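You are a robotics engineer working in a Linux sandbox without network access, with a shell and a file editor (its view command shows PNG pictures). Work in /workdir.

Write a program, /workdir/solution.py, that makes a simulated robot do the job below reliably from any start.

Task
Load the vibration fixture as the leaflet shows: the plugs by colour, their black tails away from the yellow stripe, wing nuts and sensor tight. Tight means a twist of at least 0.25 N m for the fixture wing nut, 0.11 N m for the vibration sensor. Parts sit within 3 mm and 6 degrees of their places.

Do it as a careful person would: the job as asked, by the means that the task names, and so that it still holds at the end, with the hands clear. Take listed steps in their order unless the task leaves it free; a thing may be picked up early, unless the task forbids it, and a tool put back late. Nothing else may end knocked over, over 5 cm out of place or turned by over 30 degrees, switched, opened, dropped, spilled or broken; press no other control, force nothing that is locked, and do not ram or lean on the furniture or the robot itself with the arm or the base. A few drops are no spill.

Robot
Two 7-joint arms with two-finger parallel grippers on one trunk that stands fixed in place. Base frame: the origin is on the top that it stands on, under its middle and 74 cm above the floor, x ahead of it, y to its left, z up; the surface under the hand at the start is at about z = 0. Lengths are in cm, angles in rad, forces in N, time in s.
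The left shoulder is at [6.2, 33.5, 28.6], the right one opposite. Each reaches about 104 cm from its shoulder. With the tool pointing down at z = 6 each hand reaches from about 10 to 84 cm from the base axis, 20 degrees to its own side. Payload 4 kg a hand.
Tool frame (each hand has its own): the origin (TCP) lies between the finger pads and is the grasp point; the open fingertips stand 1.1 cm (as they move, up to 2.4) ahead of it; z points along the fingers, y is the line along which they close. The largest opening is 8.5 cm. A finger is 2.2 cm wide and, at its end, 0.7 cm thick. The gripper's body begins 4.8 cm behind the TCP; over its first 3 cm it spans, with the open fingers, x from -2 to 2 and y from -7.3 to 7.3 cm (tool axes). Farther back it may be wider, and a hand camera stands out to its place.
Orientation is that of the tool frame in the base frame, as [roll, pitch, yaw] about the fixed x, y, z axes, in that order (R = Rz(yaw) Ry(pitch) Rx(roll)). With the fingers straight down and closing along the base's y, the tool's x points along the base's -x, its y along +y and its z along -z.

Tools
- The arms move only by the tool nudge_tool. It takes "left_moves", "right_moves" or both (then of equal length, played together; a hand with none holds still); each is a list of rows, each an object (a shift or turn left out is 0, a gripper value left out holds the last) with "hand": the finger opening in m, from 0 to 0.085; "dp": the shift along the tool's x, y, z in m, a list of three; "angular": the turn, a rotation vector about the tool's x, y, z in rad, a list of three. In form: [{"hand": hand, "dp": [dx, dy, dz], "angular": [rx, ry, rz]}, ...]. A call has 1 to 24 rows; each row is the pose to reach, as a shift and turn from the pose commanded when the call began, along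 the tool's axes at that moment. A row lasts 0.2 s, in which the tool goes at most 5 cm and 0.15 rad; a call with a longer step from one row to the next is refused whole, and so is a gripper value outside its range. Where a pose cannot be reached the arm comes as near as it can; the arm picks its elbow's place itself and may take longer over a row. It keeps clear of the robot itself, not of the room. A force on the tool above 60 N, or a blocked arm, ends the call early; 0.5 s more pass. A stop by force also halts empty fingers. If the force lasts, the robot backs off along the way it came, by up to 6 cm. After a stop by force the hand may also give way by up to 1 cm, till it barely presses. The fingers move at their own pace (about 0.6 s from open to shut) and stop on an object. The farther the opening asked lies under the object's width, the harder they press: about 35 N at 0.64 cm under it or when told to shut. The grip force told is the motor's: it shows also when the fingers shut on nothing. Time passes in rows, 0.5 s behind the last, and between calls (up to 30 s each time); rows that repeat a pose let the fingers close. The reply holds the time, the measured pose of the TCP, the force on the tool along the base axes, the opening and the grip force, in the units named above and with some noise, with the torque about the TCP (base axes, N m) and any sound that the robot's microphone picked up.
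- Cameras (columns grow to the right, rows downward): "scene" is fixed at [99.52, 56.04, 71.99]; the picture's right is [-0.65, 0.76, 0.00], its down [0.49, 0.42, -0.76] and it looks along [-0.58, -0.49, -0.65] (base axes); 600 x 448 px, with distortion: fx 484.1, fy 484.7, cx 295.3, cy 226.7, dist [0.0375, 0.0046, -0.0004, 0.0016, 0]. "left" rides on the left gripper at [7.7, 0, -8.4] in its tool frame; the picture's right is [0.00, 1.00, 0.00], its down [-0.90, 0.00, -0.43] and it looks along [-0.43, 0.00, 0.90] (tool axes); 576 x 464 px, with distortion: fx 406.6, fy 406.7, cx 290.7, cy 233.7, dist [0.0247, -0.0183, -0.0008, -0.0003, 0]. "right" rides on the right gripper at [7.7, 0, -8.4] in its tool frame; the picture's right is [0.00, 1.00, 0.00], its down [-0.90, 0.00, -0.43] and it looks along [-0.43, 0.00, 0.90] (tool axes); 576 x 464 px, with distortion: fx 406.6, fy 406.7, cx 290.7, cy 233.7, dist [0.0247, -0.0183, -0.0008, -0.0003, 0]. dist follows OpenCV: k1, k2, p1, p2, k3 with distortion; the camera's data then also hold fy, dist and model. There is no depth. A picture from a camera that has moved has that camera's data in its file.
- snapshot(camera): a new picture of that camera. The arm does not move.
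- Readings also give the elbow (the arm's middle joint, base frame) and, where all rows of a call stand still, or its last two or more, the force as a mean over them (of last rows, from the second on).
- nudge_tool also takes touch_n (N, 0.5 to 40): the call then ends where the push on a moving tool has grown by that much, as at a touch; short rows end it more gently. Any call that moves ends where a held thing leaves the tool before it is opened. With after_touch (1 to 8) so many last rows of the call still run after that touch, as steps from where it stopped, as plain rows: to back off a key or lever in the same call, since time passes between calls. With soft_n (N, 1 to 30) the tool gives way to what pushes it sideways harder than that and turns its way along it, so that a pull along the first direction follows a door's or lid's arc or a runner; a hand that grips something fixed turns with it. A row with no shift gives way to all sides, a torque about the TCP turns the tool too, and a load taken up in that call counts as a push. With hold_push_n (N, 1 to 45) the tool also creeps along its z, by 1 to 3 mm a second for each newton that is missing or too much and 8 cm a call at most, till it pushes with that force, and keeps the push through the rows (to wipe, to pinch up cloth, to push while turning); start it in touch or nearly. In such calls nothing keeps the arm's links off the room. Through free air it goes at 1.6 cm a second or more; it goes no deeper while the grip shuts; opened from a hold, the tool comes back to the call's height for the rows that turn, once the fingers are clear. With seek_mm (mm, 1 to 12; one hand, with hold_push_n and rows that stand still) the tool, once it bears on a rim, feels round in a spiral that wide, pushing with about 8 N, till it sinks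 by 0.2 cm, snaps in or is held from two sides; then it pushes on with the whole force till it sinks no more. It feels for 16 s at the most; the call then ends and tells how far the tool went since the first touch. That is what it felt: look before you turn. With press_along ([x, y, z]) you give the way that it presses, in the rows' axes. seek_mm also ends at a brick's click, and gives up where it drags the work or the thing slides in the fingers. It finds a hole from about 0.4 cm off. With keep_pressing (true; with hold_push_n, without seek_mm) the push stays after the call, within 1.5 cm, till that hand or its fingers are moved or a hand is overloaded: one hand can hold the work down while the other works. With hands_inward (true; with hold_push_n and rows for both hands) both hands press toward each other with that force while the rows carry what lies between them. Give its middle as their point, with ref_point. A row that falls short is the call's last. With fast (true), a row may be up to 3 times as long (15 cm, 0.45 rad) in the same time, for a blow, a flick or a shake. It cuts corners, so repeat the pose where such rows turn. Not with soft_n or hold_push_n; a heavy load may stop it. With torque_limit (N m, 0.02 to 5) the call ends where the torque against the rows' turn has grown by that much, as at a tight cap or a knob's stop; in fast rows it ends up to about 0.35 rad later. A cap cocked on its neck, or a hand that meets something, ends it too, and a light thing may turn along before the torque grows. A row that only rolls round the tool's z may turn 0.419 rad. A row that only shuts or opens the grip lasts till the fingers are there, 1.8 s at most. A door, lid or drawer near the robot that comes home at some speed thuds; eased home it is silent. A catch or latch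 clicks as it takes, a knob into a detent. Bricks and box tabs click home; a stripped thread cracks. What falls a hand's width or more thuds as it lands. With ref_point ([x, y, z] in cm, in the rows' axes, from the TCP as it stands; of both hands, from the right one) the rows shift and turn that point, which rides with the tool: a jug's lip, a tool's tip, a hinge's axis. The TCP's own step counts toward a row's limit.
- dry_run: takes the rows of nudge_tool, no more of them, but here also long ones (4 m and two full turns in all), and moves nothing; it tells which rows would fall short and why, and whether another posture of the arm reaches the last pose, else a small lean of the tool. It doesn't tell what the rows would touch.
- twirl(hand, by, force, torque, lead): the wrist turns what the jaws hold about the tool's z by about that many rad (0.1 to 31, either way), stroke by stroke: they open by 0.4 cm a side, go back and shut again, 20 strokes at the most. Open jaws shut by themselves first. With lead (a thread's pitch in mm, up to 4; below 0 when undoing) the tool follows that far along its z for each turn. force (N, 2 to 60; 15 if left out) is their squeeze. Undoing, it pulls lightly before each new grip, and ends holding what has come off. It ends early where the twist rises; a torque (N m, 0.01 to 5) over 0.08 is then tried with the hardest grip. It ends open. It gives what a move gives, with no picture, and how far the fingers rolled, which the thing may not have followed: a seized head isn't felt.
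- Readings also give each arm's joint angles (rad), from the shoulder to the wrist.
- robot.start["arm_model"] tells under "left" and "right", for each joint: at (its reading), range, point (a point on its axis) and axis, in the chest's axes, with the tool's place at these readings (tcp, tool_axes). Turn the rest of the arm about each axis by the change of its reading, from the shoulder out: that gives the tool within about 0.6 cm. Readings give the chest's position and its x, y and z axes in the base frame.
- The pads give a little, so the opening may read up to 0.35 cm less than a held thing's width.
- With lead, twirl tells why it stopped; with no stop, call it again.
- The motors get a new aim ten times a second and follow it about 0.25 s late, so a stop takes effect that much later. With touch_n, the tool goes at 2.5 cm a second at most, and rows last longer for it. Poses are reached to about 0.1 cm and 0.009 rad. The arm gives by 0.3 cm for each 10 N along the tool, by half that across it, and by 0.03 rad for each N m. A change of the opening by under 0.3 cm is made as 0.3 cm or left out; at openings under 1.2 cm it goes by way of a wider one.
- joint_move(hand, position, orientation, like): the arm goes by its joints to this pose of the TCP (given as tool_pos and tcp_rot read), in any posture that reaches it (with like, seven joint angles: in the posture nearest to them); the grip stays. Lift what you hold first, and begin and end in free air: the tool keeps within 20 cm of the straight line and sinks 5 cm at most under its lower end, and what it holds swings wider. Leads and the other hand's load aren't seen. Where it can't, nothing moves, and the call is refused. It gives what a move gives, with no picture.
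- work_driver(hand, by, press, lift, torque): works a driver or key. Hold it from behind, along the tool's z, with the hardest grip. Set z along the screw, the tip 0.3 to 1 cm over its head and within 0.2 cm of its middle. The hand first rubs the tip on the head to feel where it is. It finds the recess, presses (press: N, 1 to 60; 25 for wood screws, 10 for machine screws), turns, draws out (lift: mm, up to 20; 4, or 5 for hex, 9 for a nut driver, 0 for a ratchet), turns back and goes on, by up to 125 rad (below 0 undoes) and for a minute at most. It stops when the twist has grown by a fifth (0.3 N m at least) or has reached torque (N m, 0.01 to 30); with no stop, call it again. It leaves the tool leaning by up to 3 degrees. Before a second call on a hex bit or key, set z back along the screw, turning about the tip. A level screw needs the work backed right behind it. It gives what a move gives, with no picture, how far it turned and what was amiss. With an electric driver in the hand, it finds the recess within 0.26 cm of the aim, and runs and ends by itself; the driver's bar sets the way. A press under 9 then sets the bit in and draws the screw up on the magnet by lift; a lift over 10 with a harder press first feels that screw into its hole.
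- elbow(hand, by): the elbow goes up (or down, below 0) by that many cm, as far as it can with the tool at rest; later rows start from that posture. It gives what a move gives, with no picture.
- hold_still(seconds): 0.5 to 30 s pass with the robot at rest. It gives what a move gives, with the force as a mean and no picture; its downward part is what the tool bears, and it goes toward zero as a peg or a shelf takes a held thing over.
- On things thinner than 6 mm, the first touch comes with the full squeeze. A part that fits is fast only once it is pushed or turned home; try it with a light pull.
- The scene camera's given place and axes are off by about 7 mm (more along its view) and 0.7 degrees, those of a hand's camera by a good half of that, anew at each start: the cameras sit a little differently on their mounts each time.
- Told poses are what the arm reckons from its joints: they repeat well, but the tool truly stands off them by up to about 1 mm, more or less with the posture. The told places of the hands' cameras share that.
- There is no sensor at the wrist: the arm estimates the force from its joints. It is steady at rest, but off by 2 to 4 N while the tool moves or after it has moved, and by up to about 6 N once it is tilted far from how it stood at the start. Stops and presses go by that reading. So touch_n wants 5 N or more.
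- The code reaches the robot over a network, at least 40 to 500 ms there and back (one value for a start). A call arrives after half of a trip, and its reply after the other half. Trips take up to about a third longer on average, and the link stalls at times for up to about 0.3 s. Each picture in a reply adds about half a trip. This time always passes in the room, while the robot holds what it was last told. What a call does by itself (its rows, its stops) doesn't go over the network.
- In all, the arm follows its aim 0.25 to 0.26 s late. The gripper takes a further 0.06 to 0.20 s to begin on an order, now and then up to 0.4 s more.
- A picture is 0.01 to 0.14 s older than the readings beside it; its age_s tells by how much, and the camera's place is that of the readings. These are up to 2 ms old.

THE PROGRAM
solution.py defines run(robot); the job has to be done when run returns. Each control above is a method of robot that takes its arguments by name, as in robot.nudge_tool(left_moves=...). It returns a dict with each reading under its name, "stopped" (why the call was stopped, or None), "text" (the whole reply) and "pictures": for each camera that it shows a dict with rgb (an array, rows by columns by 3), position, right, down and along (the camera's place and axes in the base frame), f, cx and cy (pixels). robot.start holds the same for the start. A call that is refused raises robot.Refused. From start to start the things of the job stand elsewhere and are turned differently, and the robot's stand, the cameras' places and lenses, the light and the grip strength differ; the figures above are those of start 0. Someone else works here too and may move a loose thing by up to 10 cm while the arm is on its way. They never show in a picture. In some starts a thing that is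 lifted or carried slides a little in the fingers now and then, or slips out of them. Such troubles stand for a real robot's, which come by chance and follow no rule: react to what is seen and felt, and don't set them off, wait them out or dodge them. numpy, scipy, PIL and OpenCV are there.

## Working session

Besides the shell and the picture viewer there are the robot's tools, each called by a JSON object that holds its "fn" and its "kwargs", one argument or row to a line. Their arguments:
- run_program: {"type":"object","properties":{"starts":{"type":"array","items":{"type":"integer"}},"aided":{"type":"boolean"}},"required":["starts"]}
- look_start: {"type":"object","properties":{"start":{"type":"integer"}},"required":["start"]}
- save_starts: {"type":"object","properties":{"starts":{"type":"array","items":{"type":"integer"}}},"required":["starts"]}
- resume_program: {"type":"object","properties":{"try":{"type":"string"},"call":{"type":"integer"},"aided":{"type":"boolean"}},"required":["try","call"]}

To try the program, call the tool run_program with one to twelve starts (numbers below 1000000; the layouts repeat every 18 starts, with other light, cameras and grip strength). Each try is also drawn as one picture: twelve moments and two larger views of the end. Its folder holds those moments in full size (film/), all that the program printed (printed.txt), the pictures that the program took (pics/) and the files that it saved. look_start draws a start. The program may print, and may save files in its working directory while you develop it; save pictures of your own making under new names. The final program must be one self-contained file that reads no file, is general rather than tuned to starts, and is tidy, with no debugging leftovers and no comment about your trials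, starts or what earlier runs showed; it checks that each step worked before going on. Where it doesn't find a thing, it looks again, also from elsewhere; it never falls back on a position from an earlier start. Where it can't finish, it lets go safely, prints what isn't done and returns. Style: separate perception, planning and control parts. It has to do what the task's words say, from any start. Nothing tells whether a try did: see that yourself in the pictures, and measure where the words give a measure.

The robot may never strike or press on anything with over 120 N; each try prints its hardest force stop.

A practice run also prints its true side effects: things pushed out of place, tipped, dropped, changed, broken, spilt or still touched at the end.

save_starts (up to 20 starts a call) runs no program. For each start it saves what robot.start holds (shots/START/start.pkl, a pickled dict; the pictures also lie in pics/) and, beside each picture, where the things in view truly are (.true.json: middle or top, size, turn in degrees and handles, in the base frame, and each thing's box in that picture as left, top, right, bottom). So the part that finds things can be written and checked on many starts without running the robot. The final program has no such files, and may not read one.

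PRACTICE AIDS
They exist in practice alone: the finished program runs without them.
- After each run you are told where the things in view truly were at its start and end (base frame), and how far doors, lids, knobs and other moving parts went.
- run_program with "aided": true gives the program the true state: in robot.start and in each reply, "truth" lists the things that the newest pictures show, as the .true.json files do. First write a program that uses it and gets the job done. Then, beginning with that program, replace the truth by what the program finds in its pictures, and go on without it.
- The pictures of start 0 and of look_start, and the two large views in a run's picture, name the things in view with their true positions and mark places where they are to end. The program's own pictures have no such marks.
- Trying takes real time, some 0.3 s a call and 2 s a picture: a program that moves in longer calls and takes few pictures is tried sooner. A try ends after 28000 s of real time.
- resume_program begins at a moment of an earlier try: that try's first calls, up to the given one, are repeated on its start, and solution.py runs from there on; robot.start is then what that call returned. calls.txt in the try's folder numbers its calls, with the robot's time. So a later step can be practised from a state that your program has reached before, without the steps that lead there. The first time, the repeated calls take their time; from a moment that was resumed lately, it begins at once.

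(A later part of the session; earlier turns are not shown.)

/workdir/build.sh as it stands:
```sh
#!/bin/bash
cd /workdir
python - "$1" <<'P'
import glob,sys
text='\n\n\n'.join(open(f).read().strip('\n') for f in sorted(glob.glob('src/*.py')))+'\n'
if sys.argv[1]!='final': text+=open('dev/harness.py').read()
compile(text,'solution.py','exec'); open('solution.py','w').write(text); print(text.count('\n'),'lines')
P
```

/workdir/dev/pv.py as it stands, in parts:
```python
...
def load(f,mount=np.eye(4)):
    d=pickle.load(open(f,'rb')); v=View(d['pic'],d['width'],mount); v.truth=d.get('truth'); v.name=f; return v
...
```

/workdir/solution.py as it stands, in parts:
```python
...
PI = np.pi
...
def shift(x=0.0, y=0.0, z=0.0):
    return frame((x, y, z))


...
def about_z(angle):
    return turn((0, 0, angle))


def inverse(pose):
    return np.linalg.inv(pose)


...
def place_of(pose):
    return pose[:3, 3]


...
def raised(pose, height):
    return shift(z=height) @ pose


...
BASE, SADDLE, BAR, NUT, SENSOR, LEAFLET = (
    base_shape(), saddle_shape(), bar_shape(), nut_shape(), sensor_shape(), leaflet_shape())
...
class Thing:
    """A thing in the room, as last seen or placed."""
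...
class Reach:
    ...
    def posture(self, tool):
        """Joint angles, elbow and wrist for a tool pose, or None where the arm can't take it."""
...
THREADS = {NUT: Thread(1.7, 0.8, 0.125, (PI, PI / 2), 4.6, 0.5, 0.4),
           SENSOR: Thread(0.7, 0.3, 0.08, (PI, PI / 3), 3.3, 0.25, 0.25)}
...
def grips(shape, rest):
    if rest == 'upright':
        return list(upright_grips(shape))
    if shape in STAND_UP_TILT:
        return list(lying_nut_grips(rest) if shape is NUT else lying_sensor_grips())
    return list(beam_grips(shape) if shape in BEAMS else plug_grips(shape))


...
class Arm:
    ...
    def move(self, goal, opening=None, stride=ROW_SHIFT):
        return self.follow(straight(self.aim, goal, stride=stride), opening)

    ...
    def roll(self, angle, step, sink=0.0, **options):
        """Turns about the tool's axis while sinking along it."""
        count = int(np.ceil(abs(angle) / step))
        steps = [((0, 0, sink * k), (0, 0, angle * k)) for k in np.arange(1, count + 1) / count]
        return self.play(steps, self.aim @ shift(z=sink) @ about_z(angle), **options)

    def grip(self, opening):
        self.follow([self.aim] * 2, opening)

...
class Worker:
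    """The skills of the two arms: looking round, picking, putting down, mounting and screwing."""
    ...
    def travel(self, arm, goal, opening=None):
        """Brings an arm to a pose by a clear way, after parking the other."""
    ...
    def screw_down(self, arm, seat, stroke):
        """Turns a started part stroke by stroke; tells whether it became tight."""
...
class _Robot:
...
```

{"fn": "resume_program", "kwargs": {
  "try": "031_start1001",
  "call": 368
}}

```text
start 1001: the program ran to its end; ended at 665 s after 11 calls; force stops 0; side effects: none; picture: runs/038_start1001/film.png
truly, at the start (base frame, cm): fixture base middle [22.2, -15.1, 5.7], turned -141.0 degrees; plug saddle middle [14.0, 9.8, 1.8], turned 120.0 degrees; blue field plug middle [25.6, -30.1, 1.4], turned 82.0 degrees; orange field plug middle [31.9, -38.3, 1.4], turned 18.0 degrees; grey field plug middle [27.0, -54.1, 1.4], turned 32.0 degrees; plug saddle middle [27.3, 9.4, 1.8], turned -90.0 degrees; grey field plug middle [45.7, -42.0, 1.4], turned -110.0 degrees; blue field plug middle [36.8, -50.1, 1.4], turned -113.0 degrees; orange field plug middle [45.4, -33.8, 1.4], turned 107.0 degrees; clamp bar middle [49.5, 13.8, 1.0], turned -158.0 degrees; fixture wing nut middle [48.9, 0.0, 0.9], turned 6.0 degrees; fixture wing nut middle [45.0, -15.5, 1.0], turned -122.0 degrees; vibration sensor middle [45.0, -25.8, 0.9], turned 31.0 degrees; leaflet middle [62.0, -25.5, 13.3], turned -89.0 degrees; patch chart middle [85.1, -23.0, 13.3], turned 90.0 degrees
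truly, at the end (base frame, cm): fixture base middle [22.2, -15.0, 5.7], turned -140.0 degrees; plug saddle middle [22.2, -15.0, 6.8], turned 40.0 degrees; blue field plug middle [26.5, -12.9, 3.6], turned -139.0 degrees; orange field plug middle [19.5, -19.0, 7.2], turned -140.0 degrees; grey field plug middle [26.5, -13.0, 7.2], turned -140.0 degrees; plug saddle middle [22.1, -14.9, 3.2], turned 40.0 degrees; grey field plug middle [19.4, -18.8, 3.6], turned -140.0 degrees; blue field plug middle [23.0, -16.0, 7.2], turned -140.0 degrees; orange field plug middle [23.0, -15.9, 3.6], turned -140.0 degrees; clamp bar middle [22.2, -15.0, 9.6], turned 40.0 degrees; fixture wing nut middle [37.5, 31.8, 0.8], turned -52.0 degrees; fixture wing nut middle [28.9, -9.4, 10.9], turned 9.0 degrees; vibration sensor middle [45.0, -25.8, 0.9], turned 31.0 degrees
start [40.7, 3.4, 16.0] [3.06, -1.05, 1.62, 1.73, 1.06, 1.45, -2.6] 2.35 1.69
travelled [40.7, 3.5, 26.1] [0.44, 0.42, -0.38, 1.51, 0.16, 1.24, -1.85] 0.38 1.69
parked [30.1, 54.8, 42.0] [-0.43, 0.02, 0.31, 1.48, -0.0, 1.64, 0.01] 0.31 8.53
right [30.0, -55.0, 42.1] [0.95, -0.14, 1.53, 1.49, 0.15, 1.66, -0.14] 1.67 8.53
right parked [30.0, -55.0, 42.0] [-0.73, 0.03, 0.02, 1.47, 0.0, 1.65, 0.02] 0.02 8.53
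```

```bash
cd /workdir && ./build.sh dev && cat >> solution.py <<'E'


def run(robot):
    w = Worker(_Robot(robot)); arm = w.arms[0]; w.active = arm
    rng = np.random.default_rng(1)
    def true(word):
        T = [u for u in _truth[0] if word in u['name']]
        return min(T, key=lambda u: np.linalg.norm(np.array(u['centre'][:2]) - place_of(arm.aim)[:2]))
    arm.grip(3.3); w.robot.snapshot(camera='scene')
    def take(word, shape, extra, period, opening):
        u = true(word); holds = grips(shape, 'upright')[0].holds
        seat = shift(*u['centre'][:2], 9.82)
        base = shift(*u['centre'][:2], u['foot_top_z'][0] + 0.02) @ about_z(np.radians(u['yaw'] + extra))
        goals = [base @ about_z(k * period) @ inverse(holds) for k in range(round(2 * PI / period))]
        goals = [g for g in goals if arm.reach.posture(g) and arm.reach.posture(g @ about_z(PI + 0.2)) and abs(arm.reach.posture(g)[0][6] - arm.reach.posture(g @ about_z(PI / 2))[0][6]) < 2 and abs(arm.reach.posture(g @ about_z(PI + 0.2))[0][6] - arm.reach.posture(g @ about_z(PI / 2))[0][6]) < 2]
        if not goals: return None
        goal = goals[rng.integers(len(goals))]
        arm.move(raised(arm.aim, 5), opening); w.travel(arm, raised(goal, 5)); arm.move(goal, stride=1.0)
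        arm.holds = holds
        return seat
    for word, shape, extra, period, opening in [('sensor', SENSOR, 30, PI / 3, 3.3)] * 9 + [('nut', NUT, 0, PI, 4.6)] * 7:
        seat = take(word, shape, extra, period, opening)
        if seat is None: print(word, 'no grip'); continue
        arm.roll(PI, 0.4); arm.grip(0); arm.roll(-PI, 0.3); arm.grip(opening)
        y0 = true(word)['yaw']
        seat = take(word, shape, extra, period, opening)
        if seat is None:
            arm.roll(PI, 0.4); arm.grip(0); arm.roll(-0.8, 0.3); arm.grip(opening); seat = take(word, shape, extra, period, opening)
        if seat is None: print(word, 'no grip'); continue
        # vary the phase
        arm.grip(0); arm.load = Thing(shape, seat); t = _sim[0]
        if shape is SENSOR or rng.random() < 0.7:
            arm.roll(rng.uniform(0.01, 0.12) * (1 if shape is SENSOR else 1), 0.2)
        THREADS[shape].entry = 0.15
        ok = w.screw_down(arm, seat, PI)
        print(word, 'from', y0, ok, true(word)['yaw'], true(word)['foot_top_z'][0], f'{_sim[0] - t:.0f}s')
E
```

```text
2491 lines
```

{"fn": "resume_program", "kwargs": {
  "try": "031_start1011",
  "call": 606,
  "aided": true
}}

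```text
start 1011: the program ran to its end; ended at 1466 s after 223 calls; force stops 0; side effects: none; picture: runs/039_start1011/film.png
truly, at the start (base frame, cm): fixture base middle [51.9, 7.4, 5.7], turned 170.0 degrees; plug saddle middle [70.3, 27.4, 1.8], turned -28.0 degrees; blue field plug middle [36.0, 8.1, 1.4], turned 178.0 degrees; orange field plug middle [37.7, 22.4, 1.4], turned -66.0 degrees; grey field plug middle [26.1, 8.7, 1.4], turned 42.0 degrees; plug saddle middle [76.7, 6.1, 1.8], turned -130.0 degrees; grey field plug middle [31.1, -15.9, 1.4], turned -153.0 degrees; blue field plug middle [16.0, 9.9, 1.4], turned -150.0 degrees; orange field plug middle [36.7, -5.2, 1.4], turned 172.0 degrees; clamp bar middle [80.8, -10.5, 1.0], turned -166.0 degrees; fixture wing nut middle [61.0, -5.3, 0.9], turned -137.0 degrees; fixture wing nut middle [59.1, -12.7, 0.9], turned 53.0 degrees; vibration sensor middle [48.1, -8.5, 0.9], turned 10.0 degrees; leaflet middle [60.6, -26.9, 13.3], turned -179.0 degrees; patch chart middle [47.0, -50.1, 13.3], turned 0.0 degrees
truly, at the end (base frame, cm): fixture base middle [51.9, 7.4, 5.7], turned 170.0 degrees; plug saddle middle [51.8, 7.4, 3.2], turned -10.0 degrees; blue field plug middle [51.7, 6.3, 7.2], turned 169.0 degrees; orange field plug middle [47.3, 7.1, 7.2], turned 169.0 degrees; grey field plug middle [47.1, 7.0, 3.6], turned 170.0 degrees; plug saddle middle [52.0, 7.5, 6.8], turned 170.0 degrees; grey field plug middle [56.3, 5.5, 7.2], turned 169.0 degrees; blue field plug middle [56.2, 5.4, 3.6], turned 170.0 degrees; orange field plug middle [51.6, 6.2, 3.6], turned 170.0 degrees; clamp bar middle [51.9, 7.5, 9.6], turned 170.0 degrees; fixture wing nut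 middle [60.5, 5.9, 10.9], turned -7.0 degrees; fixture wing nut middle [43.2, 9.0, 10.9], turned 11.0 degrees; vibration sensor middle [51.9, 7.5, 11.4], turned 140.0 degrees; leaflet middle [60.6, -26.9, 13.3], turned -179.0 degrees; patch chart middle [47.0, -50.1, 13.3], turned 0.0 degrees
sensor from -73.0 True 140.0 9.8 59s
sensor from -40.0 True 140.0 9.8 8s
sensor from -40.0 True 140.0 9.8 8s
sensor from -40.0 True 140.0 9.8 9s
sensor from -40.0 True 140.0 9.8 18s
sensor from -40.0 True 140.0 9.8 10s
sensor from -40.0 True 140.0 9.8 8s
sensor from -40.0 True 140.0 9.8 10s
sensor from -40.0 True 140.0 9.8 34s
nut no grip
nut no grip
nut no grip
nut no grip
nut no grip
nut no grip
nut no grip
```

```bash
cd /workdir && grep -n "screw_down\|let_off\|proves\|torque grew" runs/039_start1011/log.txt | grep -v "^[0-9]*: *let_off left" | cut -c1-170 | sed 's/F \[.*Mz/Mz/; s/q \[[^]]*\]//' | head -110
```

```text
15:screw_down left [51.9, 7.5, 9.82] 3.14
18:  let_off 3.30
21:  => let_off -0.02
26:  let_off 3.30
29:  => let_off -0.01
33:  . 1141.8 nudge l 16 {'torque_limit': 0.25} [51.95, 7.33, 12.59] w 1.89 Mz -0.23  row 13 (left hand): the tor
34:  proves_tight left 
36:    let_off 3.30
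39:    => let_off 0.14
42:    let_off 3.30
45:    => let_off 0.21
48:    let_off 3.30
51:    => let_off 0.20
54:    let_off 3.30
57:    => let_off 0.17
60:    let_off 3.30
63:    => let_off 0.16
65:  => proves_tight False
66:  . 1166.2 nudge l 4 {'torque_limit': 0.25} [51.92, 7.33, 12.6] w 1.92 Mz 0.14  row 2 (left hand): the torque
67:  proves_tight left 
69:    let_off 3.30
72:    => let_off 0.51
73:  => proves_tight True
74:=> screw_down True
88:screw_down left [51.9, 7.5, 9.82] 3.14
90:  . 1197.4 nudge l 8 {'torque_limit': 0.25} [51.86, 7.43, 12.43] w 1.95 Mz 0.19  row 8 (left hand): the torqu
91:  proves_tight left 
93:    let_off 3.30
96:    => let_off 0.53
97:  => proves_tight True
98:=> screw_down True
111:screw_down left [51.9, 7.5, 9.82] 3.14
113:  . 1228.0 nudge l 8 {'torque_limit': 0.25} [51.85, 7.43, 12.46] w 1.92 Mz 0.1  row 8 (left hand): the torque
114:  proves_tight left 
116:    let_off 3.30
119:    => let_off 0.53
120:  => proves_tight True
121:=> screw_down True
135:screw_down left [51.9, 7.5, 9.82] 3.14
137:  . 1263.4 nudge l 8 {'torque_limit': 0.25} [51.9, 7.41, 12.41] w 1.92 Mz -0.09  row 8 (left hand): the torq
138:  proves_tight left 
140:    let_off 3.30
143:    => let_off 0.50
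144:  => proves_tight True
145:=> screw_down True
159:screw_down left [51.9, 7.5, 9.82] 3.14
162:  let_off 3.30
165:  => let_off 0.21
169:  . 1305.5 nudge l 16 {'torque_limit': 0.25} [51.82, 7.59, 12.51] w 1.92 Mz -0.01  row 2 (left hand): the t
170:  proves_tight left 
172:    let_off 3.30
175:    => let_off 0.58
176:  => proves_tight True
177:=> screw_down True
192:screw_down left [51.9, 7.5, 9.82] 3.14
194:  . 1336.4 nudge l 8 {'torque_limit': 0.25} [51.88, 7.47, 12.47] w 1.92 Mz 0.19  row 8 (left hand): the to
195:  proves_tight left 
197:    let_off 3.30
200:    => let_off 0.47
201:  => proves_tight True
202:=> screw_down True
216:screw_down left [51.9, 7.5, 9.82] 3.14
218:  . 1371.0 nudge l 8 {'torque_limit': 0.25} [51.81, 7.42, 12.37] w 1.92 Mz 0.13  row 8 (left hand): the torq
219:  proves_tight left 
221:    let_off 3.30
224:    => let_off 0.63
225:  => proves_tight True
226:=> screw_down True
239:screw_down left [51.9, 7.5, 9.82] 3.14
241:  . 1402.4 nudge l 8 {'torque_limit': 0.25} [51.85, 7.42, 12.45] w 1.92 Mz 0.1  row 8 (left hand): the torq
242:  proves_tight left 
244:    let_off 3.30
247:    => let_off 0.56
248:  => proves_tight True
249:=> screw_down True
263:screw_down left [51.9, 7.5, 9.82] 3.14
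265:  . 1435.7 nudge l 8 {'torque_limit': 0.25} [51.96, 7.47, 12.55] w 1.89 Mz -0.19  row 3 (left hand): the tor
266:  proves_tight left 
268:    let_off 3.30
271:    => let_off -0.04
274:    let_off 3.30
277:    => let_off 0.01
280:    let_off 3.30
283:    => let_off -0.01
286:    let_off 3.30
289:    => let_off 0.00
292:    let_off 3.30
295:    => let_off 0.02
297:  => proves_tight False
298:  . 1462.6 nudge l 6 {'torque_limit': 0.25} [51.85, 7.44, 12.39] w 1.92 Mz 0.09  row 6 (left hand): the to
299:  proves_tight left 
301:    let_off 3.30
304:    => let_off 0.45
305:  => proves_tight True
306:=> screw_down True
```

```bash
cd /workdir && ./build.sh dev && grep -n "^OVER\|^DROP" solution.py && awk 'length>120' src/*.py
```

```text
2491 lines
2435:DROP = 0.0
2436:OVER = {}
```

{"fn": "run_program", "kwargs": {
  "starts": [1001,1011,1004,1008],
  "aided": true
}}

```text
start 1001: the program ran to its end; ended at 2207 s after 1570 calls; force stops 0; side effects: none; picture: runs/040_start1001/film.png
truly, at the start (base frame, cm): fixture base middle [22.2, -15.1, 5.7], turned -141.0 degrees; plug saddle middle [14.0, 9.8, 1.8], turned 120.0 degrees; blue field plug middle [25.6, -30.1, 1.4], turned 82.0 degrees; orange field plug middle [31.9, -38.3, 1.4], turned 18.0 degrees; grey field plug middle [27.0, -54.1, 1.4], turned 32.0 degrees; plug saddle middle [27.3, 9.4, 1.8], turned -90.0 degrees; grey field plug middle [45.7, -42.0, 1.4], turned -110.0 degrees; blue field plug middle [36.8, -50.1, 1.4], turned -113.0 degrees; orange field plug middle [45.4, -33.8, 1.4], turned 107.0 degrees; clamp bar middle [49.5, 13.8, 1.0], turned -158.0 degrees; fixture wing nut middle [48.9, 0.0, 0.9], turned 6.0 degrees; fixture wing nut middle [45.0,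 -15.5, 1.0], turned -122.0 degrees; vibration sensor middle [45.0, -25.8, 0.9], turned 31.0 degrees; leaflet middle [62.0, -25.5, 13.3], turned -89.0 degrees; patch chart middle [85.1, -23.0, 13.3], turned 90.0 degrees
truly, at the end (base frame, cm): fixture base middle [22.2, -15.2, 5.7], turned -140.0 degrees; plug saddle middle [22.2, -15.1, 6.8], turned 40.0 degrees; blue field plug middle [26.5, -13.1, 3.6], turned -140.0 degrees; orange field plug middle [19.4, -19.1, 7.2], turned -140.0 degrees; grey field plug middle [26.4, -13.1, 7.2], turned -140.0 degrees; plug saddle middle [22.2, -15.1, 3.2], turned 40.0 degrees; grey field plug middle [19.5, -19.0, 3.6], turned -140.0 degrees; blue field plug middle [22.9, -16.1, 7.2], turned -140.0 degrees; orange field plug middle [23.0, -16.1, 3.6], turned -140.0 degrees; clamp bar middle [22.2, -15.3, 9.6], turned 40.0 degrees; fixture wing nut middle [15.4, -20.8, 10.9], turned 2.0 degrees; fixture wing nut middle [28.9, -9.6, 10.9], turned 158.0 degrees; vibration sensor middle [22.2, -15.3, 11.4], turned 100.0 degrees

start 1011: the program ran to its end; ended at 1173 s after 679 calls; force stops 0; side effects: none; picture: runs/040_start1011/film.png
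truly, at the start (base frame, cm): fixture base middle [51.9, 7.4, 5.7], turned 170.0 degrees; plug saddle middle [70.3, 27.4, 1.8], turned -28.0 degrees; blue field plug middle [36.0, 8.1, 1.4], turned 178.0 degrees; orange field plug middle [37.7, 22.4, 1.4], turned -66.0 degrees; grey field plug middle [26.1, 8.7, 1.4], turned 42.0 degrees; plug saddle middle [76.7, 6.1, 1.8], turned -130.0 degrees; grey field plug middle [31.1, -15.9, 1.4], turned -153.0 degrees; blue field plug middle [16.0, 9.9, 1.4], turned -150.0 degrees; orange field plug middle [36.7, -5.2, 1.4], turned 172.0 degrees; clamp bar middle [80.8, -10.5, 1.0], turned -166.0 degrees; fixture wing nut middle [61.0, -5.3, 0.9], turned -137.0 degrees; fixture wing nut middle [59.1, -12.7, 0.9], turned 53.0 degrees; vibration sensor middle [48.1, -8.5, 0.9], turned 10.0 degrees; leaflet middle [60.6, -26.9, 13.3], turned -179.0 degrees; patch chart middle [47.0, -50.1, 13.3], turned 0.0 degrees
truly, at the end (base frame, cm): fixture base middle [51.9, 7.4, 5.7], turned 170.0 degrees; plug saddle middle [51.8, 7.5, 3.2], turned -11.0 degrees; blue field plug middle [51.8, 6.4, 7.2], turned 170.0 degrees; orange field plug middle [47.3, 7.2, 7.2], turned 170.0 degrees; grey field plug middle [47.1, 7.1, 3.6], turned 170.0 degrees; plug saddle middle [52.0, 7.5, 6.8], turned 170.0 degrees; grey field plug middle [56.3, 5.5, 7.2], turned 170.0 degrees; blue field plug middle [56.1, 5.4, 3.6], turned 170.0 degrees; orange field plug middle [51.7, 6.3, 3.6], turned 169.0 degrees; clamp bar middle [51.9, 7.5, 9.6], turned 170.0 degrees; fixture wing nut middle [60.6, 5.9, 10.9], turned 14.0 degrees; fixture wing nut middle [43.2, 9.0, 10.9], turned 14.0 degrees; vibration sensor middle [51.9, 7.5, 11.4],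 turned 140.0 degrees; patch chart middle [47.0, -50.1, 13.3], turned 0.0 degrees
Looking for it: the saddle slipped out of the fingers.
Looking for it: the grey plug slipped out of the fingers.

start 1004: the program ran to its end; ended at 1201 s after 640 calls; force stops 0; side effects: none; picture: runs/040_start1004/film.png
truly, at the start (base frame, cm): fixture base middle [19.6, -3.4, 5.7], turned 174.0 degrees; plug saddle middle [23.8, 15.5, 1.8], turned 94.0 degrees; blue field plug middle [12.0, -22.4, 1.4], turned 57.0 degrees; orange field plug middle [26.4, -30.3, 1.4], turned -71.0 degrees; grey field plug middle [19.8, -41.0, 1.4], turned -171.0 degrees; plug saddle middle [33.1, 21.9, 1.8], turned -89.0 degrees; grey field plug middle [42.2, -27.1, 1.4], turned -110.0 degrees; blue field plug middle [32.0, -39.9, 1.4], turned -108.0 degrees; orange field plug middle [28.5, -16.4, 1.4], turned 33.0 degrees; clamp bar middle [48.3, 22.3, 1.0], turned 39.0 degrees; fixture wing nut middle [39.1, -3.4, 0.9], turned 88.0 degrees; fixture wing nut middle [44.5, -3.3, 1.0], turned -115.0 degrees; vibration sensor middle [40.3, -14.2, 0.9], turned -107.0 degrees; leaflet middle [59.6, -14.7, 13.3], turned -90.0 degrees; patch chart middle [85.1, -13.0, 13.3], turned 90.0 degrees
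truly, at the end (base frame, cm): fixture base middle [19.6, -3.4, 5.7], turned 174.0 degrees; plug saddle middle [19.6, -3.3, 6.8], turned 174.0 degrees; blue field plug middle [24.1, -5.0, 3.6], turned 174.0 degrees; orange field plug middle [19.5, -4.5, 3.6], turned 174.0 degrees; grey field plug middle [24.1, -5.0, 7.2], turned 174.0 degrees; plug saddle middle [19.7, -3.3, 3.2], turned -6.0 degrees; grey field plug middle [15.0, -4.0, 3.6], turned 175.0 degrees; blue field plug middle [19.5, -4.5, 7.2], turned 174.0 degrees; orange field plug middle [14.9, -4.0, 7.2], turned 174.0 degrees; clamp bar middle [19.6, -3.3, 9.6], turned 174.0 degrees; fixture wing nut middle [10.9, -2.4, 10.9], turned 19.0 degrees; fixture wing nut middle [28.4, -4.3, 10.9], turned 177.0 degrees; vibration sensor middle [19.6, -3.3, 11.4], turned 85.0 degrees

start 1008: the program ran to its end; ended at 1027 s after 617 calls; force stops 0; side effects: none; picture: runs/040_start1008/film.png
truly, at the start (base frame, cm): fixture base middle [44.9, 12.6, 5.7], turned 3.0 degrees; plug saddle middle [68.0, 8.4, 1.8], turned -174.0 degrees; blue field plug middle [24.4, 7.6, 1.4], turned -169.0 degrees; orange field plug middle [17.7, 7.7, 1.4], turned 173.0 degrees; grey field plug middle [5.1, 10.7, 1.4], turned -65.0 degrees; plug saddle middle [65.0, 28.5, 1.8], turned 10.0 degrees; grey field plug middle [20.1, -6.2, 1.4], turned 179.0 degrees; blue field plug middle [9.8, -2.2, 1.4], turned 7.0 degrees; orange field plug middle [27.6, -6.8, 1.4], turned -169.0 degrees; clamp bar middle [66.5, -9.2, 1.0], turned -9.0 degrees; fixture wing nut middle [41.5, 2.2, 0.9], turned 146.0 degrees; fixture wing nut middle [48.3, -6.2, 0.9], turned -21.0 degrees; vibration sensor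 middle [33.2, -4.1, 0.9], turned -84.0 degrees; leaflet middle [50.8, -26.5, 13.3], turned 180.0 degrees
truly, at the end (base frame, cm): fixture base middle [44.9, 12.7, 5.7], turned 2.0 degrees; plug saddle middle [44.9, 12.7, 6.8], turned -178.0 degrees; blue field plug middle [40.2, 13.8, 3.6], turned 2.0 degrees; orange field plug middle [49.5, 14.0, 7.2], turned 2.0 degrees; grey field plug middle [40.3, 13.7, 7.2], turned 2.0 degrees; plug saddle middle [44.9, 12.7, 3.2], turned 2.0 degrees; grey field plug middle [49.4, 14.1, 3.6], turned 2.0 degrees; blue field plug middle [44.9, 13.8, 7.2], turned 2.0 degrees; orange field plug middle [44.8, 13.9, 3.6], turned 2.0 degrees; clamp bar middle [44.9, 12.6, 9.6], turned -178.0 degrees; fixture wing nut middle [53.7, 13.0, 10.9], turned -4.0 degrees; fixture wing nut middle [36.1, 12.3, 10.9], turned -8.0 degrees; vibration sensor middle [44.9, 12.6, 11.4], turned 123.0 degrees; patch chart middle [37.0, -50.1, 13.3], turned 0.0 degrees
```

```bash
cd /workdir; for r in 1001 1011 1004 1008; do echo "== $r"; grep "screw_down\|=> let_off\|=> proves\|swing_home\|END" runs/040_start$r/log.txt | sed 's/^ *//; s/=> let_off //; s/=> proves_tight /P/; s/=> screw_down /S/; s/^screw_down/\n&/; s/swing_home \(.\).*/H\1/' | tr '\n' ' ' | sed 's/screw_down/\n&/g' | cut -c1-420; echo; done; cat dev/lg.sh
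```

```text
== 1001
Hl Hr Hr Hl Hr  
screw_down left [28.95, -9.48, 9.82] 3.14 0.07 0.02 -0.04 0.03 0.10 0.00 -0.05 0.06 -0.06 0.03 -0.06 0.00 0.19 0.32 0.50 PTrue STrue Hl Hr  
screw_down left [15.36, -20.64, 9.82] 3.14 0.09 -0.01 0.02 -0.01 0.00 PFalse -0.00 -0.01 -0.01 -0.01 -0.02 PFalse 0.01 0.01 -0.01 -0.01 0.01 PFalse -0.01 -0.01 0.01 -0.02 0.00 PFalse 0.01 0.09 -0.00 -0.02 0.01 0.01 PFalse -0.00 0.02 0.01 0.01 0.02 PFalse -0.06 -0.01 0.02 -0.02 0.00 PFalse 0.01 -0.01 -0.01 0.01 0.02 PFalse -0.01 0.11 0.07 -0.00 0.00 0.02 PFalse 0.00 0.04 0.01 0.01 -0.01 PFalse -0.01 0.00 -0.00 0.01 -0
screw_down left [22.12, -15.24, 9.82] 3.14 0.06 -0.12 -0.01 -0.08 0.08 0.33 PTrue STrue Hl END sim 2206.9 real 4087 cpu 112 undone [] 

== 1011
Hl Hr  
screw_down left [60.58, 5.83, 9.82] 3.14 -0.02 0.01 0.08 -0.04 -0.03 0.03 -0.04 -0.00 -0.00 0.06 -0.03 0.14 0.14 0.19 0.26 0.41 PTrue STrue Hl Hr  
screw_down left [43.28, 8.96, 9.82] 3.14 -0.00 0.13 -0.01 -0.03 0.09 -0.01 -0.04 0.04 -0.03 -0.01 0.02 0.16 0.20 0.22 0.29 0.43 PTrue STrue  
screw_down left [51.91, 7.42, 9.82] 3.14 -0.07 0.09 -0.00 -0.00 -0.01 0.03 0.01 PFalse 0.00 0.02 0.02 0.00 0.01 -0.00 0.00 PFalse -0.02 0.01 0.00 -0.01 0.02 0.01 PFalse 0.20 0.22 0.21 0.43 PTrue STrue Hl END sim 1173.2 real 1767 cpu 118 undone [] 

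== 1004
Hl Hr Hl Hl Hl  
screw_down left [28.41, -4.33, 9.82] 3.14 0.03 -0.02 0.02 0.01 0.00 0.03 -0.04 0.00 0.03 0.00 0.02 0.02 0.19 0.22 0.31 0.49 PTrue STrue Hl Hl Hr  
screw_down left [11.04, -2.39, 9.82] 3.14 0.02 0.03 0.05 0.02 0.06 -0.00 -0.14 -0.01 0.02 -0.15 0.06 0.08 0.34 0.32 0.42 PTrue STrue Hl  
screw_down left [19.56, -3.3, 9.82] 3.14 0.06 0.00 0.05 0.00 -0.14 0.25 STrue END sim 1201.3 real 1671 cpu 116 undone [] 

== 1008
Hl Hr  
screw_down left [36.22, 12.23, 9.82] 3.14 -0.06 0.26 0.08 0.17 0.01 0.00 0.02 -0.02 0.28 0.20 0.15 0.12 0.33 0.29 0.39 0.67 PTrue STrue  
screw_down left [53.76, 13.05, 9.82] 3.14 0.05 0.14 0.12 -0.01 0.09 0.11 -0.14 0.10 -0.02 -0.02 -0.03 0.00 0.30 0.18 0.40 0.59 PTrue STrue  
screw_down left [44.99, 12.7, 9.82] 3.14 -0.18 0.07 -0.04 -0.03 0.10 0.25 STrue Hl END sim 1026.7 real 1484 cpu 122 undone [] 

#!/bin/bash
# compact log
for d in "$@"; do echo "== $d"; grep -v "^ *\. " /workdir/runs/$d/log.txt | sed -E 's/^( *)(pick|mount [a-z ]+|sight|put_down|inspect [a-z]+) <.*/\1\2/; s/ cpu[0-9.]+$//; s/ level / /g; s/ z \[[^]]*\]//' | grep -vE "^ *(=> (sight|inspect True|pick True|survey)|sight$|pick$|inspect|calibrate|survey|sharpen)" | cut -c1-${W:-210}; done
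```

```bash
cd /workdir && grep -v "^ *\. " runs/040_start1001/log.txt | grep "^next_transfer\|^=> pick\|^get_unstuck\|^search\|!!" | cut -c1-200 | awk '{$1="";print}' | sed 's/^ \[[^]]*\] -> //' | uniq -c | sed -n 20,90p | cut -c1-170
```

```text
      1  pick True
      1 [upper blue plug,<T right <blue plug level [36.95, -50.03, 1.4] yaw -23.3 t0 s0.79/0.89> grip [2.26, 0.0, 0.0, 0.0, 1.79] to [22.2, -15.0, 7.2] sea
      1 [upper blue plug,<T right <blue plug level [36.75, -50.08, 1.4] yaw -23.2 t0 s0.88/0.90> grip [2.26, 0.0, 0.0, 0.0, 1.79] to [22.2, -15.0, 7.2] sea
      1  pick True
      1 [upper orange plug,<T left <orange plug level [31.98, -38.15, 1.4] yaw 107.6 t0 s0.79/0.84> grip [2.26, 3.14, 0.25, 0.0, 1.79] to [30.1, -33.6, 1.4] level st0.0 c
      1 [upper orange plug,<T left <orange plug level [31.86, -38.29, 1.4] yaw 107.8 t0 s0.78/0.76> grip [2.26, 3.14, 0.25, 0.0, 1.79] to [30.1, -33.6, 1.4] level st0.0 c
      1  pick True
      1 [upper orange plug,<T left <orange plug level [29.0, -33.0, 1.4] yaw 150.0 t0 s0.78/0.76> grip [2.26, 0.0, 0.0, 0.0, 1.79] to [18.7, -18.0, 7.2] seat st0.0 c2.4>]
      1 [upper orange plug,<T left <orange plug level [29.02, -33.06, 1.4] yaw 149.2 t0 s0.86/0.88> grip [2.26, 0.0, 0.0, 0.0, 1.79] to [18.7, -18.0, 7.2] seat st0.0 c1.4
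      1  pick True
      2 [clamp bar,<T left <clamp bar level [49.58, 13.77, 0.95] yaw 21.9 t0 s0.71/0.93> grip [2.3, 0.0, 0.17, 0.0, 3.15] to [22.2, -15.0, 8.6] seat st0.0 c2.5>] cpu0.4
      1 [clamp bar,<T left <clamp bar level [49.46, 13.82, 0.95] yaw 21.9 t0 s0.83/0.95> grip [2.3, 0.0, 0.17, 0.0, 3.15] to [22.2, -15.0, 8.6] seat st0.0 c1.5>] cpu0.4
      1  pick True
      1 [left wing nut,<T left <wing nut upright [45.17, -15.31, 1.01] yaw 59.1 t0 s0.69/0.69> grip [0.0, 0.0, 0.0, 0.0, 1.69] to [29.0, -9.5, 9.8] seat st3.1 c
      1 [left wing nut,<T left <wing nut upright [44.94, -15.56, 1.01] yaw 58.0 t0 s0.64/0.75> grip [0.0, 0.0, 0.0, 0.0, 1.69] to [29.0, -9.5, 9.8] seat st3.1 c
      1  pick True
      1 [right wing nut,<T right <wing nut level [49.05, 0.0, 0.85] yaw -83.0 t0 s0.91/0.85> grip [0.0, 0.0, 0.0] to [44.6, 7.2, 0.4] upright st0.0 c3.4>] cpu0.6
      1 [right wing nut,<T right <wing nut level [48.97, 0.2, 0.85] yaw -83.9 t0 s0.74/0.58> grip [0.0, 0.0, 0.0] to [44.6, 7.2, 0.4] upright st0.0 c2.8>] cpu0.6
      1  pick True
      1 [right wing nut,<T left <wing nut upright [45.0, 7.0, 1.01] yaw 60.0 t0 s0.74/0.58> grip [0.0, 0.0, 0.0, 0.0, 1.69] to [15.4, -20.7, 9.8] seat st3.1 c2.4>] cpu0.2
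      1 [right wing nut,<T left <wing nut upright [44.46, 7.18, 1.01] yaw -121.8 t0 s0.61/0.69> grip [0.0, 3.14, 0.0, 0.0, 1.69] to [15.4, -20.7, 9.8] seat st3.1 c1.9>] c
      1  pick True
      1 [vibration sensor,<T left <sensor level [45.05, -25.62, 0.92] yaw 30.1 t0 s0.91/0.91> grip [0.59, 0.0, 0.0, -0.2, 1.74] to [40.2, -26.4, 1.0] level st0.0 c6.6>] c
      1 [vibration sensor,<T left <sensor level [44.84, -25.77, 0.92] yaw 31.2 t0 s0.93/0.95> grip [0.59, 0.0, 0.0, -0.2, 1.74] to [40.2, -26.4, 1.0] level st0.0 c5.6>] c
      1  pick True
      1 [vibration sensor,<T left <sensor level [41.0, -25.0, 0.92] yaw 60.0 t0 s0.93/0.95> grip [0.01, 0.0, -0.79, 0.0, 1.74] to [37.0, -25.0, 0.0] upright st0.0 c3.2>] 
      1 [vibration sensor,<T left <sensor level [40.98, -25.07, 0.92] yaw 60.6 t0 s0.90/0.81> grip [0.01, 0.0, -0.79, 0.0, 1.74] to [37.0, -25.0, 0.0] upright st0.0 c3.2>
      1  pick True
      1 [vibration sensor,<T left <sensor upright [37.0, -25.0, 1.56] yaw -30.0 t0 s0.90/0.81> grip [0.0, 0.0, 0.0, 0.0, 1.9] to [22.1, -15.2, 9.8] seat st3.1 c2.4>] cpu0
      1 [vibration sensor,<T left <sensor upright [37.0, -24.97, 1.56] yaw 90.2 t0 s0.84/0.81> grip [0.0, 4.19, 0.0, 0.0, 1.9] to [22.1, -15.2, 9.8] seat st3.1 c1.4>] cpu
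      1  pick True
```

```bash
cd /workdir && f=runs/040_start1001/log.txt; a=$(grep -n "screw_down left \[15" $f | cut -d: -f1); tail -n +$a $f | grep "torque_limit\|=> screw" | cut -c1-260 | sed "s/{'torque_limit': //; s/^ *//" | sed -n '1,12p;44,62p'; tail -n +$a $f | grep "=> let_off\|=> screw" | awk '{print $3}' | tr '\n' ' ' | sed 's/True.*//' | tail -c 200; echo; a=$(grep -n "screw_down left \[36" runs/040_start1008/log.txt | cut -d: -f1); tail -n +$a runs/040_start1008/log.txt | sed -n '10,19p' | cut -c1-200
```

```text
. 696.8 nudge l 8 0.5} [15.38, -20.67, 13.14] w 1.69 F [-1.5, -4.2, -3.7] Mz 0.15 q [0.9, 0.9, -1.0, 1.4, 0.8, 1.2, 0.1]  e [-0.1, -0.11, -0.08] [-5.0, -1.0, 422.0]
. 722.1 nudge l 1 0.5} [15.43, -20.6, 13.22] w 1.69 F [0.8, -1.0, -0.8] Mz 0.06 q [0.9, 0.9, -1.0, 1.4, 0.8, 1.2, 0.1]  e [-0.0, 0.0, 0.02] [-0.0, 2.0, 420.0]
. 747.5 nudge l 1 0.5} [15.43, -20.6, 13.21] w 1.69 F [0.8, -1.1, -0.6] Mz 0.07 q [0.9, 0.9, -1.0, 1.4, 0.8, 1.2, 0.1]  e [-0.0, 0.0, 0.01] [-0.0, 2.0, 420.0]
. 772.7 nudge l 1 0.5} [15.43, -20.6, 13.21] w 1.69 F [0.7, -0.9, -0.7] Mz 0.06 q [0.9, 0.9, -1.0, 1.4, 0.8, 1.2, 0.1]  e [-0.0, 0.0, 0.01] [-0.0, 2.0, 420.0]
. 807.4 nudge l 8 0.5} [15.42, -20.66, 13.13] w 1.55 F [-0.6, 1.6, -1.5] Mz 0.05 q [0.9, 1.0, -1.1, 1.4, 0.9, 1.3, -0.0]  e [0.11, 0.07, -0.02] [3.0, -1.0, 481.0]
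. 833.2 nudge l 2 0.5} [15.39, -20.72, 13.16] w 1.55 F [0.4, -1.9, 0.0] Mz 0.0 q [0.9, 1.0, -1.1, 1.4, 0.9, 1.3, -0.0]  e [0.01, 0.01, 0.01] [-0.0, -2.0, 478.0]
. 860.2 nudge l 2 0.5} [15.39, -20.72, 13.14] w 1.55 F [0.1, -1.5, 0.1] Mz 0.08 q [0.9, 1.0, -1.1, 1.4, 0.9, 1.3, -0.0]  e [-0.0, 0.01, -0.0] [-0.0, -2.0, 471.0]
. 887.5 nudge l 2 0.5} [15.38, -20.72, 13.2] w 1.55 F [1.4, -0.8, -0.5] Mz 0.14 q [0.9, 1.0, -1.1, 1.4, 0.9, 1.3, -0.0]  e [0.0, -0.01, -0.0] [0.0, -2.0, 462.0]
. 921.9 nudge l 8 0.5} [15.39, -20.61, 13.14] w 1.58 F [1.5, 4.1, -1.1] Mz 0.2 q [0.9, 1.0, -1.1, 1.4, 0.9, 1.3, -0.0]  e [0.08, 0.12, 0.0] [3.0, -1.0, 480.0]
. 948.8 nudge l 2 0.5} [15.39, -20.71, 13.12] w 1.55 F [1.8, -2.1, -0.1] Mz 0.05 q [0.9, 1.0, -1.1, 1.4, 0.9, 1.3, -0.0]  e [0.0, -0.0, -0.0] [1.0, -0.0, 469.0]
. 974.8 nudge l 2 0.5} [15.39, -20.71, 13.1] w 1.55 F [2.0, -2.0, -0.1] Mz 0.03 q [0.9, 1.0, -1.1, 1.4, 0.9, 1.3, -0.0]  e [0.0, -0.0, -0.0] [1.0, -0.0, 469.0]
. 1002.4 nudge l 2 0.5} [15.4, -20.67, 13.09] w 1.55 F [2.2, -2.9, -1.9] Mz 0.03 q [0.9, 1.0, -1.1, 1.4, 0.9, 1.3, -0.0]  e [0.01, 0.03, 0.01] [2.0, -2.0, 471.0]
. 1899.2 nudge l 3 0.5} [15.42, -20.72, 12.89] w 1.55 F [3.1, -1.1, -1.6] Mz 0.08 q [1.5, 0.7, 0.2, 1.4, -0.2, 1.0, 0.7]  e [-0.01, -0.01, -0.0] [0.0, -5.0, 473.0]
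. 1934.6 nudge l 16 0.5} [15.39, -20.72, 12.9] w 1.58 F [3.7, -2.1, -0.9] Mz 0.15 q [1.5, 0.7, 0.2, 1.4, -0.2, 1.0, 0.7]  e [0.08, 0.01, 0.03] [2.0, -5.0, 502.0]
. 1960.1 nudge l 3 0.5} [15.41, -20.72, 12.86] w 1.55 F [3.2, -4.4, -1.8] Mz 0.16 q [1.5, 0.7, 0.2, 1.4, -0.2, 1.0, 0.7]  e [-0.01, 0.04, -0.01] [1.0, -3.0, 506.0]
. 1986.1 nudge l 3 0.5} [15.41, -20.8, 12.83] w 1.55 F [2.2, -3.6, -1.7] Mz 0.03 q [1.5, 0.7, 0.2, 1.4, -0.2, 1.0, 0.7]  e [-0.02, -0.05, -0.01] [-1.0, -4.0, 504.0]
. 2012.2 nudge l 3 0.5} [15.44, -20.82, 12.84] w 1.55 F [3.4, -4.2, -3.9] Mz -0.03 q [1.5, 0.7, 0.2, 1.4, -0.2, 1.0, 0.7]  e [-0.0, -0.06, -0.0] [-3.0, -4.0, 504.0]
. 2047.4 nudge l 16 0.5} [15.36, -20.79, 12.95] w 1.58 F [0.2, -0.6, -1.7] Mz 0.1 q [1.7, 0.8, 0.6, 1.4, -0.5, 1.1, -0.7] row 7 (left hand): the torque grew by the amount asked e [0.05, -0.06, 0.17] [-2.0, 1.0, 2099.0]
=> screw_down True
. 2135.3 nudge l 8 0.25} [22.21, -15.25, 12.76] w 1.87 F [-1.1, -4.7, -4.1] Mz 0.22 q [0.7, 1.0, -1.2, 1.5, 0.9, 1.3, 1.0]  e [-0.03, -0.05, -0.09] [-1.0, 3.0, -5.0]
. 2145.1 nudge l 8 0.25} [22.26, -15.24, 12.83] w 1.87 F [1.3, 2.5, -1.5] Mz -0.01 q [0.6, 1.0, -1.2, 1.5, 1.0, 1.3, 1.0]  e [0.18, 0.02, 0.02] [-2.0, -6.0, -7.0]
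. 2154.8 nudge l 8 0.25} [22.3, -15.24, 12.75] w 1.87 F [1.6, 1.7, -0.6] Mz 0.1 q [0.6, 1.0, -1.2, 1.5, 1.0, 1.3, 1.0]  e [0.22, 0.02, -0.02] [-2.0, -6.0, -3.0]
. 2164.9 nudge l 8 0.25} [22.29, -15.23, 12.74] w 1.87 F [2.1, 3.6, -0.8] Mz 0.02 q [0.6, 1.0, -1.2, 1.5, 1.0, 1.3, 1.0]  e [0.21, 0.03, 0.01] [-0.0, -4.0, 0.0]
. 2176.1 nudge l 8 0.25} [22.31, -15.26, 12.7] w 1.87 F [1.8, 2.0, -2.3] Mz 0.15 q [0.6, 1.0, -1.2, 1.5, 1.0, 1.3, 1.0]  e [0.23, -0.0, 0.01] [-0.0, -4.0, 2.0]
. 2188.6 nudge l 16 0.25} [22.27, -15.23, 12.68] w 1.91 F [1.5, -0.8, -0.4] Mz 0.12 q [1.4, 0.7, 0.3, 1.6, -0.2, 1.0, 1.9] row 16 (left hand): the torque grew by the amount asked e [0.19, 0.03, 0.03] [2.0, -4.0, 4.0]
=> screw_down True
02 -0.05 -0.09 0.04 -0.00 -0.15 0.03 0.00 -0.02 0.03 0.02 -0.05 -0.05 0.06 0.00 0.00 -0.03 0.09 -0.06 -0.13 0.05 -0.04 0.12 0.02 0.09 -0.06 -0.01 -0.02 0.03 -0.12 0.11 -0.03 -0.05 0.33 0.29 0.21 0.59 
    . 513.8 nudge l 2 h0.0  [36.09, 12.32, 13.21] w 1.69 F [-1.8, 2.4, -0.5] Mz -0.12 q [1.2, 0.5, 0.9, 2.1, -0.5, 0.8, -0.6]  e [-0.05, 0.12, -0.01] [-0.0, 1.0, 5.0]
    . 516.5 nudge l 8 {'torque_limit': 0.5} [36.06, 12.3, 13.12] w 1.69 F [-5.3, 2.6, -1.1] Mz 0.13 q [-0.2, 0.9, -1.4, 2.0, 1.0, 1.2, 1.0]  e [-0.08, 0.1, -0.03] [-1.0, 0.0, -5.0]
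    let_off 4.60
      . 517.5 nudge l 2  [36.06, 12.3, 13.12] w 1.69 F [-5.3, 3.0, -1.0] Mz 0.12 q [-0.2, 0.9, -1.4, 2.0, 1.0, 1.2, 1.0]  e [-0.08, 0.1, -0.03] [-2.0, 1.0, -5.0]
      . 519.1 nudge l 2 h4.6  [36.07, 12.3, 13.13] w 4.6 F [-1.4, 0.3, -0.1] Mz -0.14 q [-0.2, 0.9, -1.4, 2.0, 1.0, 1.2, 1.0]  e [-0.07, 0.1, -0.02] [-4.0, 0.0, -2.0]
    => let_off 0.26
    . 521.8 nudge l 8  [36.21, 12.13, 13.19] w 4.6 F [-0.4, -1.6, -1.3] Mz -0.23 q [1.2, 0.5, 0.9, 2.1, -0.5, 0.8, -0.6]  e [0.07, -0.07, 0.04] [-3.0, -1.0, -1.0]
    . 522.5 nudge l 1  [36.14, 12.23, 13.17] w 4.6 F [-0.1, -0.7, -1.0] Mz -0.07 q [1.2, 0.5, 0.9, 2.1, -0.5, 0.8, -0.6]  e [-0.0, 0.03, 0.02] [-1.0, 0.0, -6.0]
    . 523.9 nudge l 2 h0.0  [36.1, 12.34, 13.18] w 1.69 F [-1.2, 2.0, 0.0] Mz -0.13 q [1.2, 0.5, 0.9, 2.1, -0.5, 0.8, -0.6]  e [-0.04, 0.14, 0.03] [1.0, 2.0, 3.0]
    . 526.6 nudge l 8 {'torque_limit': 0.5} [36.06, 12.31, 13.12] w 1.69 F [-7.1, 2.5, -0.4] Mz 0.01 q [-0.2, 0.9, -1.4, 2.0, 1.0, 1.2, 1.0]  e [-0.08, 0.11, 0.03] [-1.0, -1.0, -9.0]
```

```bash
cd /workdir && grep -n -B1 -A4 "^TRUNK\|^def hand_boxes" src/*.py | cut -c1-170; f=runs/040_start1001/log.txt; a=$(grep -n "screw_down left \[15" $f | cut -d: -f1); tail -n +$((a-3)) $f | head -8 | cut -c1-220; grep -n " 69[0-9]\.[0-9] s" runs/040_start1001/calls.txt; python - <<'P'
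import pickle,numpy as np
M=pickle.load(open('/workdir/runs/040_start1001/meta.pkl','rb'))
for m in M:
    if 670<m['time']<700: print(m['time'],np.round(m['tool'],2))
P
grep -l " [34][0-9][0-9]\.0\]$" runs/*/log.txt | head -30 >/dev/null; for f in runs/*/log.txt; do n=$(grep -v "row [0-9]" $f | grep -E "^ *\. " | grep -cE "e \[[^]]*\] \[[^]]*[0-9]{3}\.0[^]]*\]|e \[[^]]*[1-9][0-9]*\.[0-9]+[^]]*\] \["); [ $n -gt 0 ] && echo -n "$(basename $(dirname $f)):$n "; done
```

```text
src/1_geometry.py-363-
src/1_geometry.py:364:def hand_boxes(opening):
src/1_geometry.py-365-    """Linkage, body, camera and wrist in the tool frame."""
src/1_geometry.py-366-    tip, links, knuckles = fingertip(opening), opening / 2 + 3.2, max(6.3, opening / 2 + 3.1)
src/1_geometry.py-367-    return Boxes.of([(-1.4, 1.4), (-links, links), (tip - 5.5, tip - 3.5)],
src/1_geometry.py-368-                    [(-2, 2), (-knuckles, knuckles), (-9.8, tip - 5.5)],
--
src/1_geometry.py-378-CAMERA_ON_TOOL = frame((7.68, 0, -8.43), np.array([[0, -0.9026, -0.4305], [1, 0, 0], [0, -0.4305, 0.9026]]))
src/1_geometry.py:379:TRUNK = Boxes.join([post(0, 0, 4.8, 6.5), post(6.2, 33.5, 4.8, 34), post(6.2, -33.5, 4.8, 34),
src/1_geometry.py-380-                    Boxes.of([(-13, 7.3), (-2.6, 2.6), (6.5, 10.1)], [(-13, 2), (-2, 2), (10, 60)])])
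src/1_geometry.py-381-
src/1_geometry.py-382-
src/1_geometry.py-383-@dataclass(eq=False)
    . 691.4 nudge l 2  [15.48, -20.58, 14.74] w 1.69 F [0.8, -1.2, -1.1] Mz 0.09 q [1.7, 0.7, 0.6, 1.4, -0.4, 1.1, -1.8]  e [-0.0, -0.02, 0.05] [-4.0, -2.0, 4.0]
    . 693.1 nudge l 5 {'touch_n': 6.0} [15.39, -20.65, 13.18] w 1.69 F [0.5, -1.2, 0.9] Mz 0.23 q [1.7, 0.8, 0.6, 1.4, -0.4, 1.1, -1.8] row 5 (left hand): TOUCH e [-0.09, -0.09, 0.49] [-5.0, -1.0, -0.0]
  => start_on True
  screw_down left [15.36, -20.64, 9.82] 3.14
    . 693.9 nudge l 1  [15.39, -20.65, 13.18] w 1.69 F [-0.4, -3.4, -1.4] Mz 0.24 q [1.7, 0.8, 0.6, 1.4, -0.4, 1.1, -1.8]  e [-0.09, -0.09, -0.1] [-5.0, -1.0, -0.0]
    . 696.8 nudge l 8 {'torque_limit': 0.5} [15.38, -20.67, 13.14] w 1.69 F [-1.5, -4.2, -3.7] Mz 0.15 q [0.9, 0.9, -1.0, 1.4, 0.8, 1.2, 0.1]  e [-0.1, -0.11, -0.08] [-5.0, -1.0, 422.0]
    proves_tight left 
      . 697.5 nudge l 1  [15.38, -20.67, 13.14] w 1.69 F [-1.7, -4.0, -3.8] Mz 0.15 q [0.9, 0.9, -1.0, 1.4, 0.8, 1.2, 0.1]  e [0.0, 0.0, 0.0] [-2.0, -1.0, 40.0]
400:400 690.4 s nudge_tool
401:401 691.4 s nudge_tool
402:402 693.1 s nudge_tool
403:403 693.9 s nudge_tool
404:404 696.8 s nudge_tool
405:405 697.5 s nudge_tool
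406:406 698.5 s nudge_tool
407:407 699.9 s nudge_tool
675.7 [[ 0.5   0.87  0.   45.1 ]
 [ 0.87 -0.5   0.    7.02]
 [ 0.    0.   -1.   10.61]
 [ 0.    0.    0.    1.  ]]
677.5 [[ 0.5   0.87  0.   48.47]
 [ 0.87 -0.5   0.    5.04]
 [ 0.    0.   -1.   10.56]
 [ 0.    0.    0.    1.  ]]
687.8 [[  0.77   0.64  -0.    15.55]
 [  0.64  -0.77   0.   -20.73]
 [ -0.    -0.    -1.    15.82]
 [  0.     0.     0.     1.  ]]
026_start14:5 026_start4:3 026_start8:1 027_start2:2 028_start1:2 028_start10:1 028_start16:3 028_start17:2 028_start5:1 028_start6:6 028_start9:4 029_start14:2 030_start15:2 030_start6:2 038_start1001:2 040_start1001:49 
```

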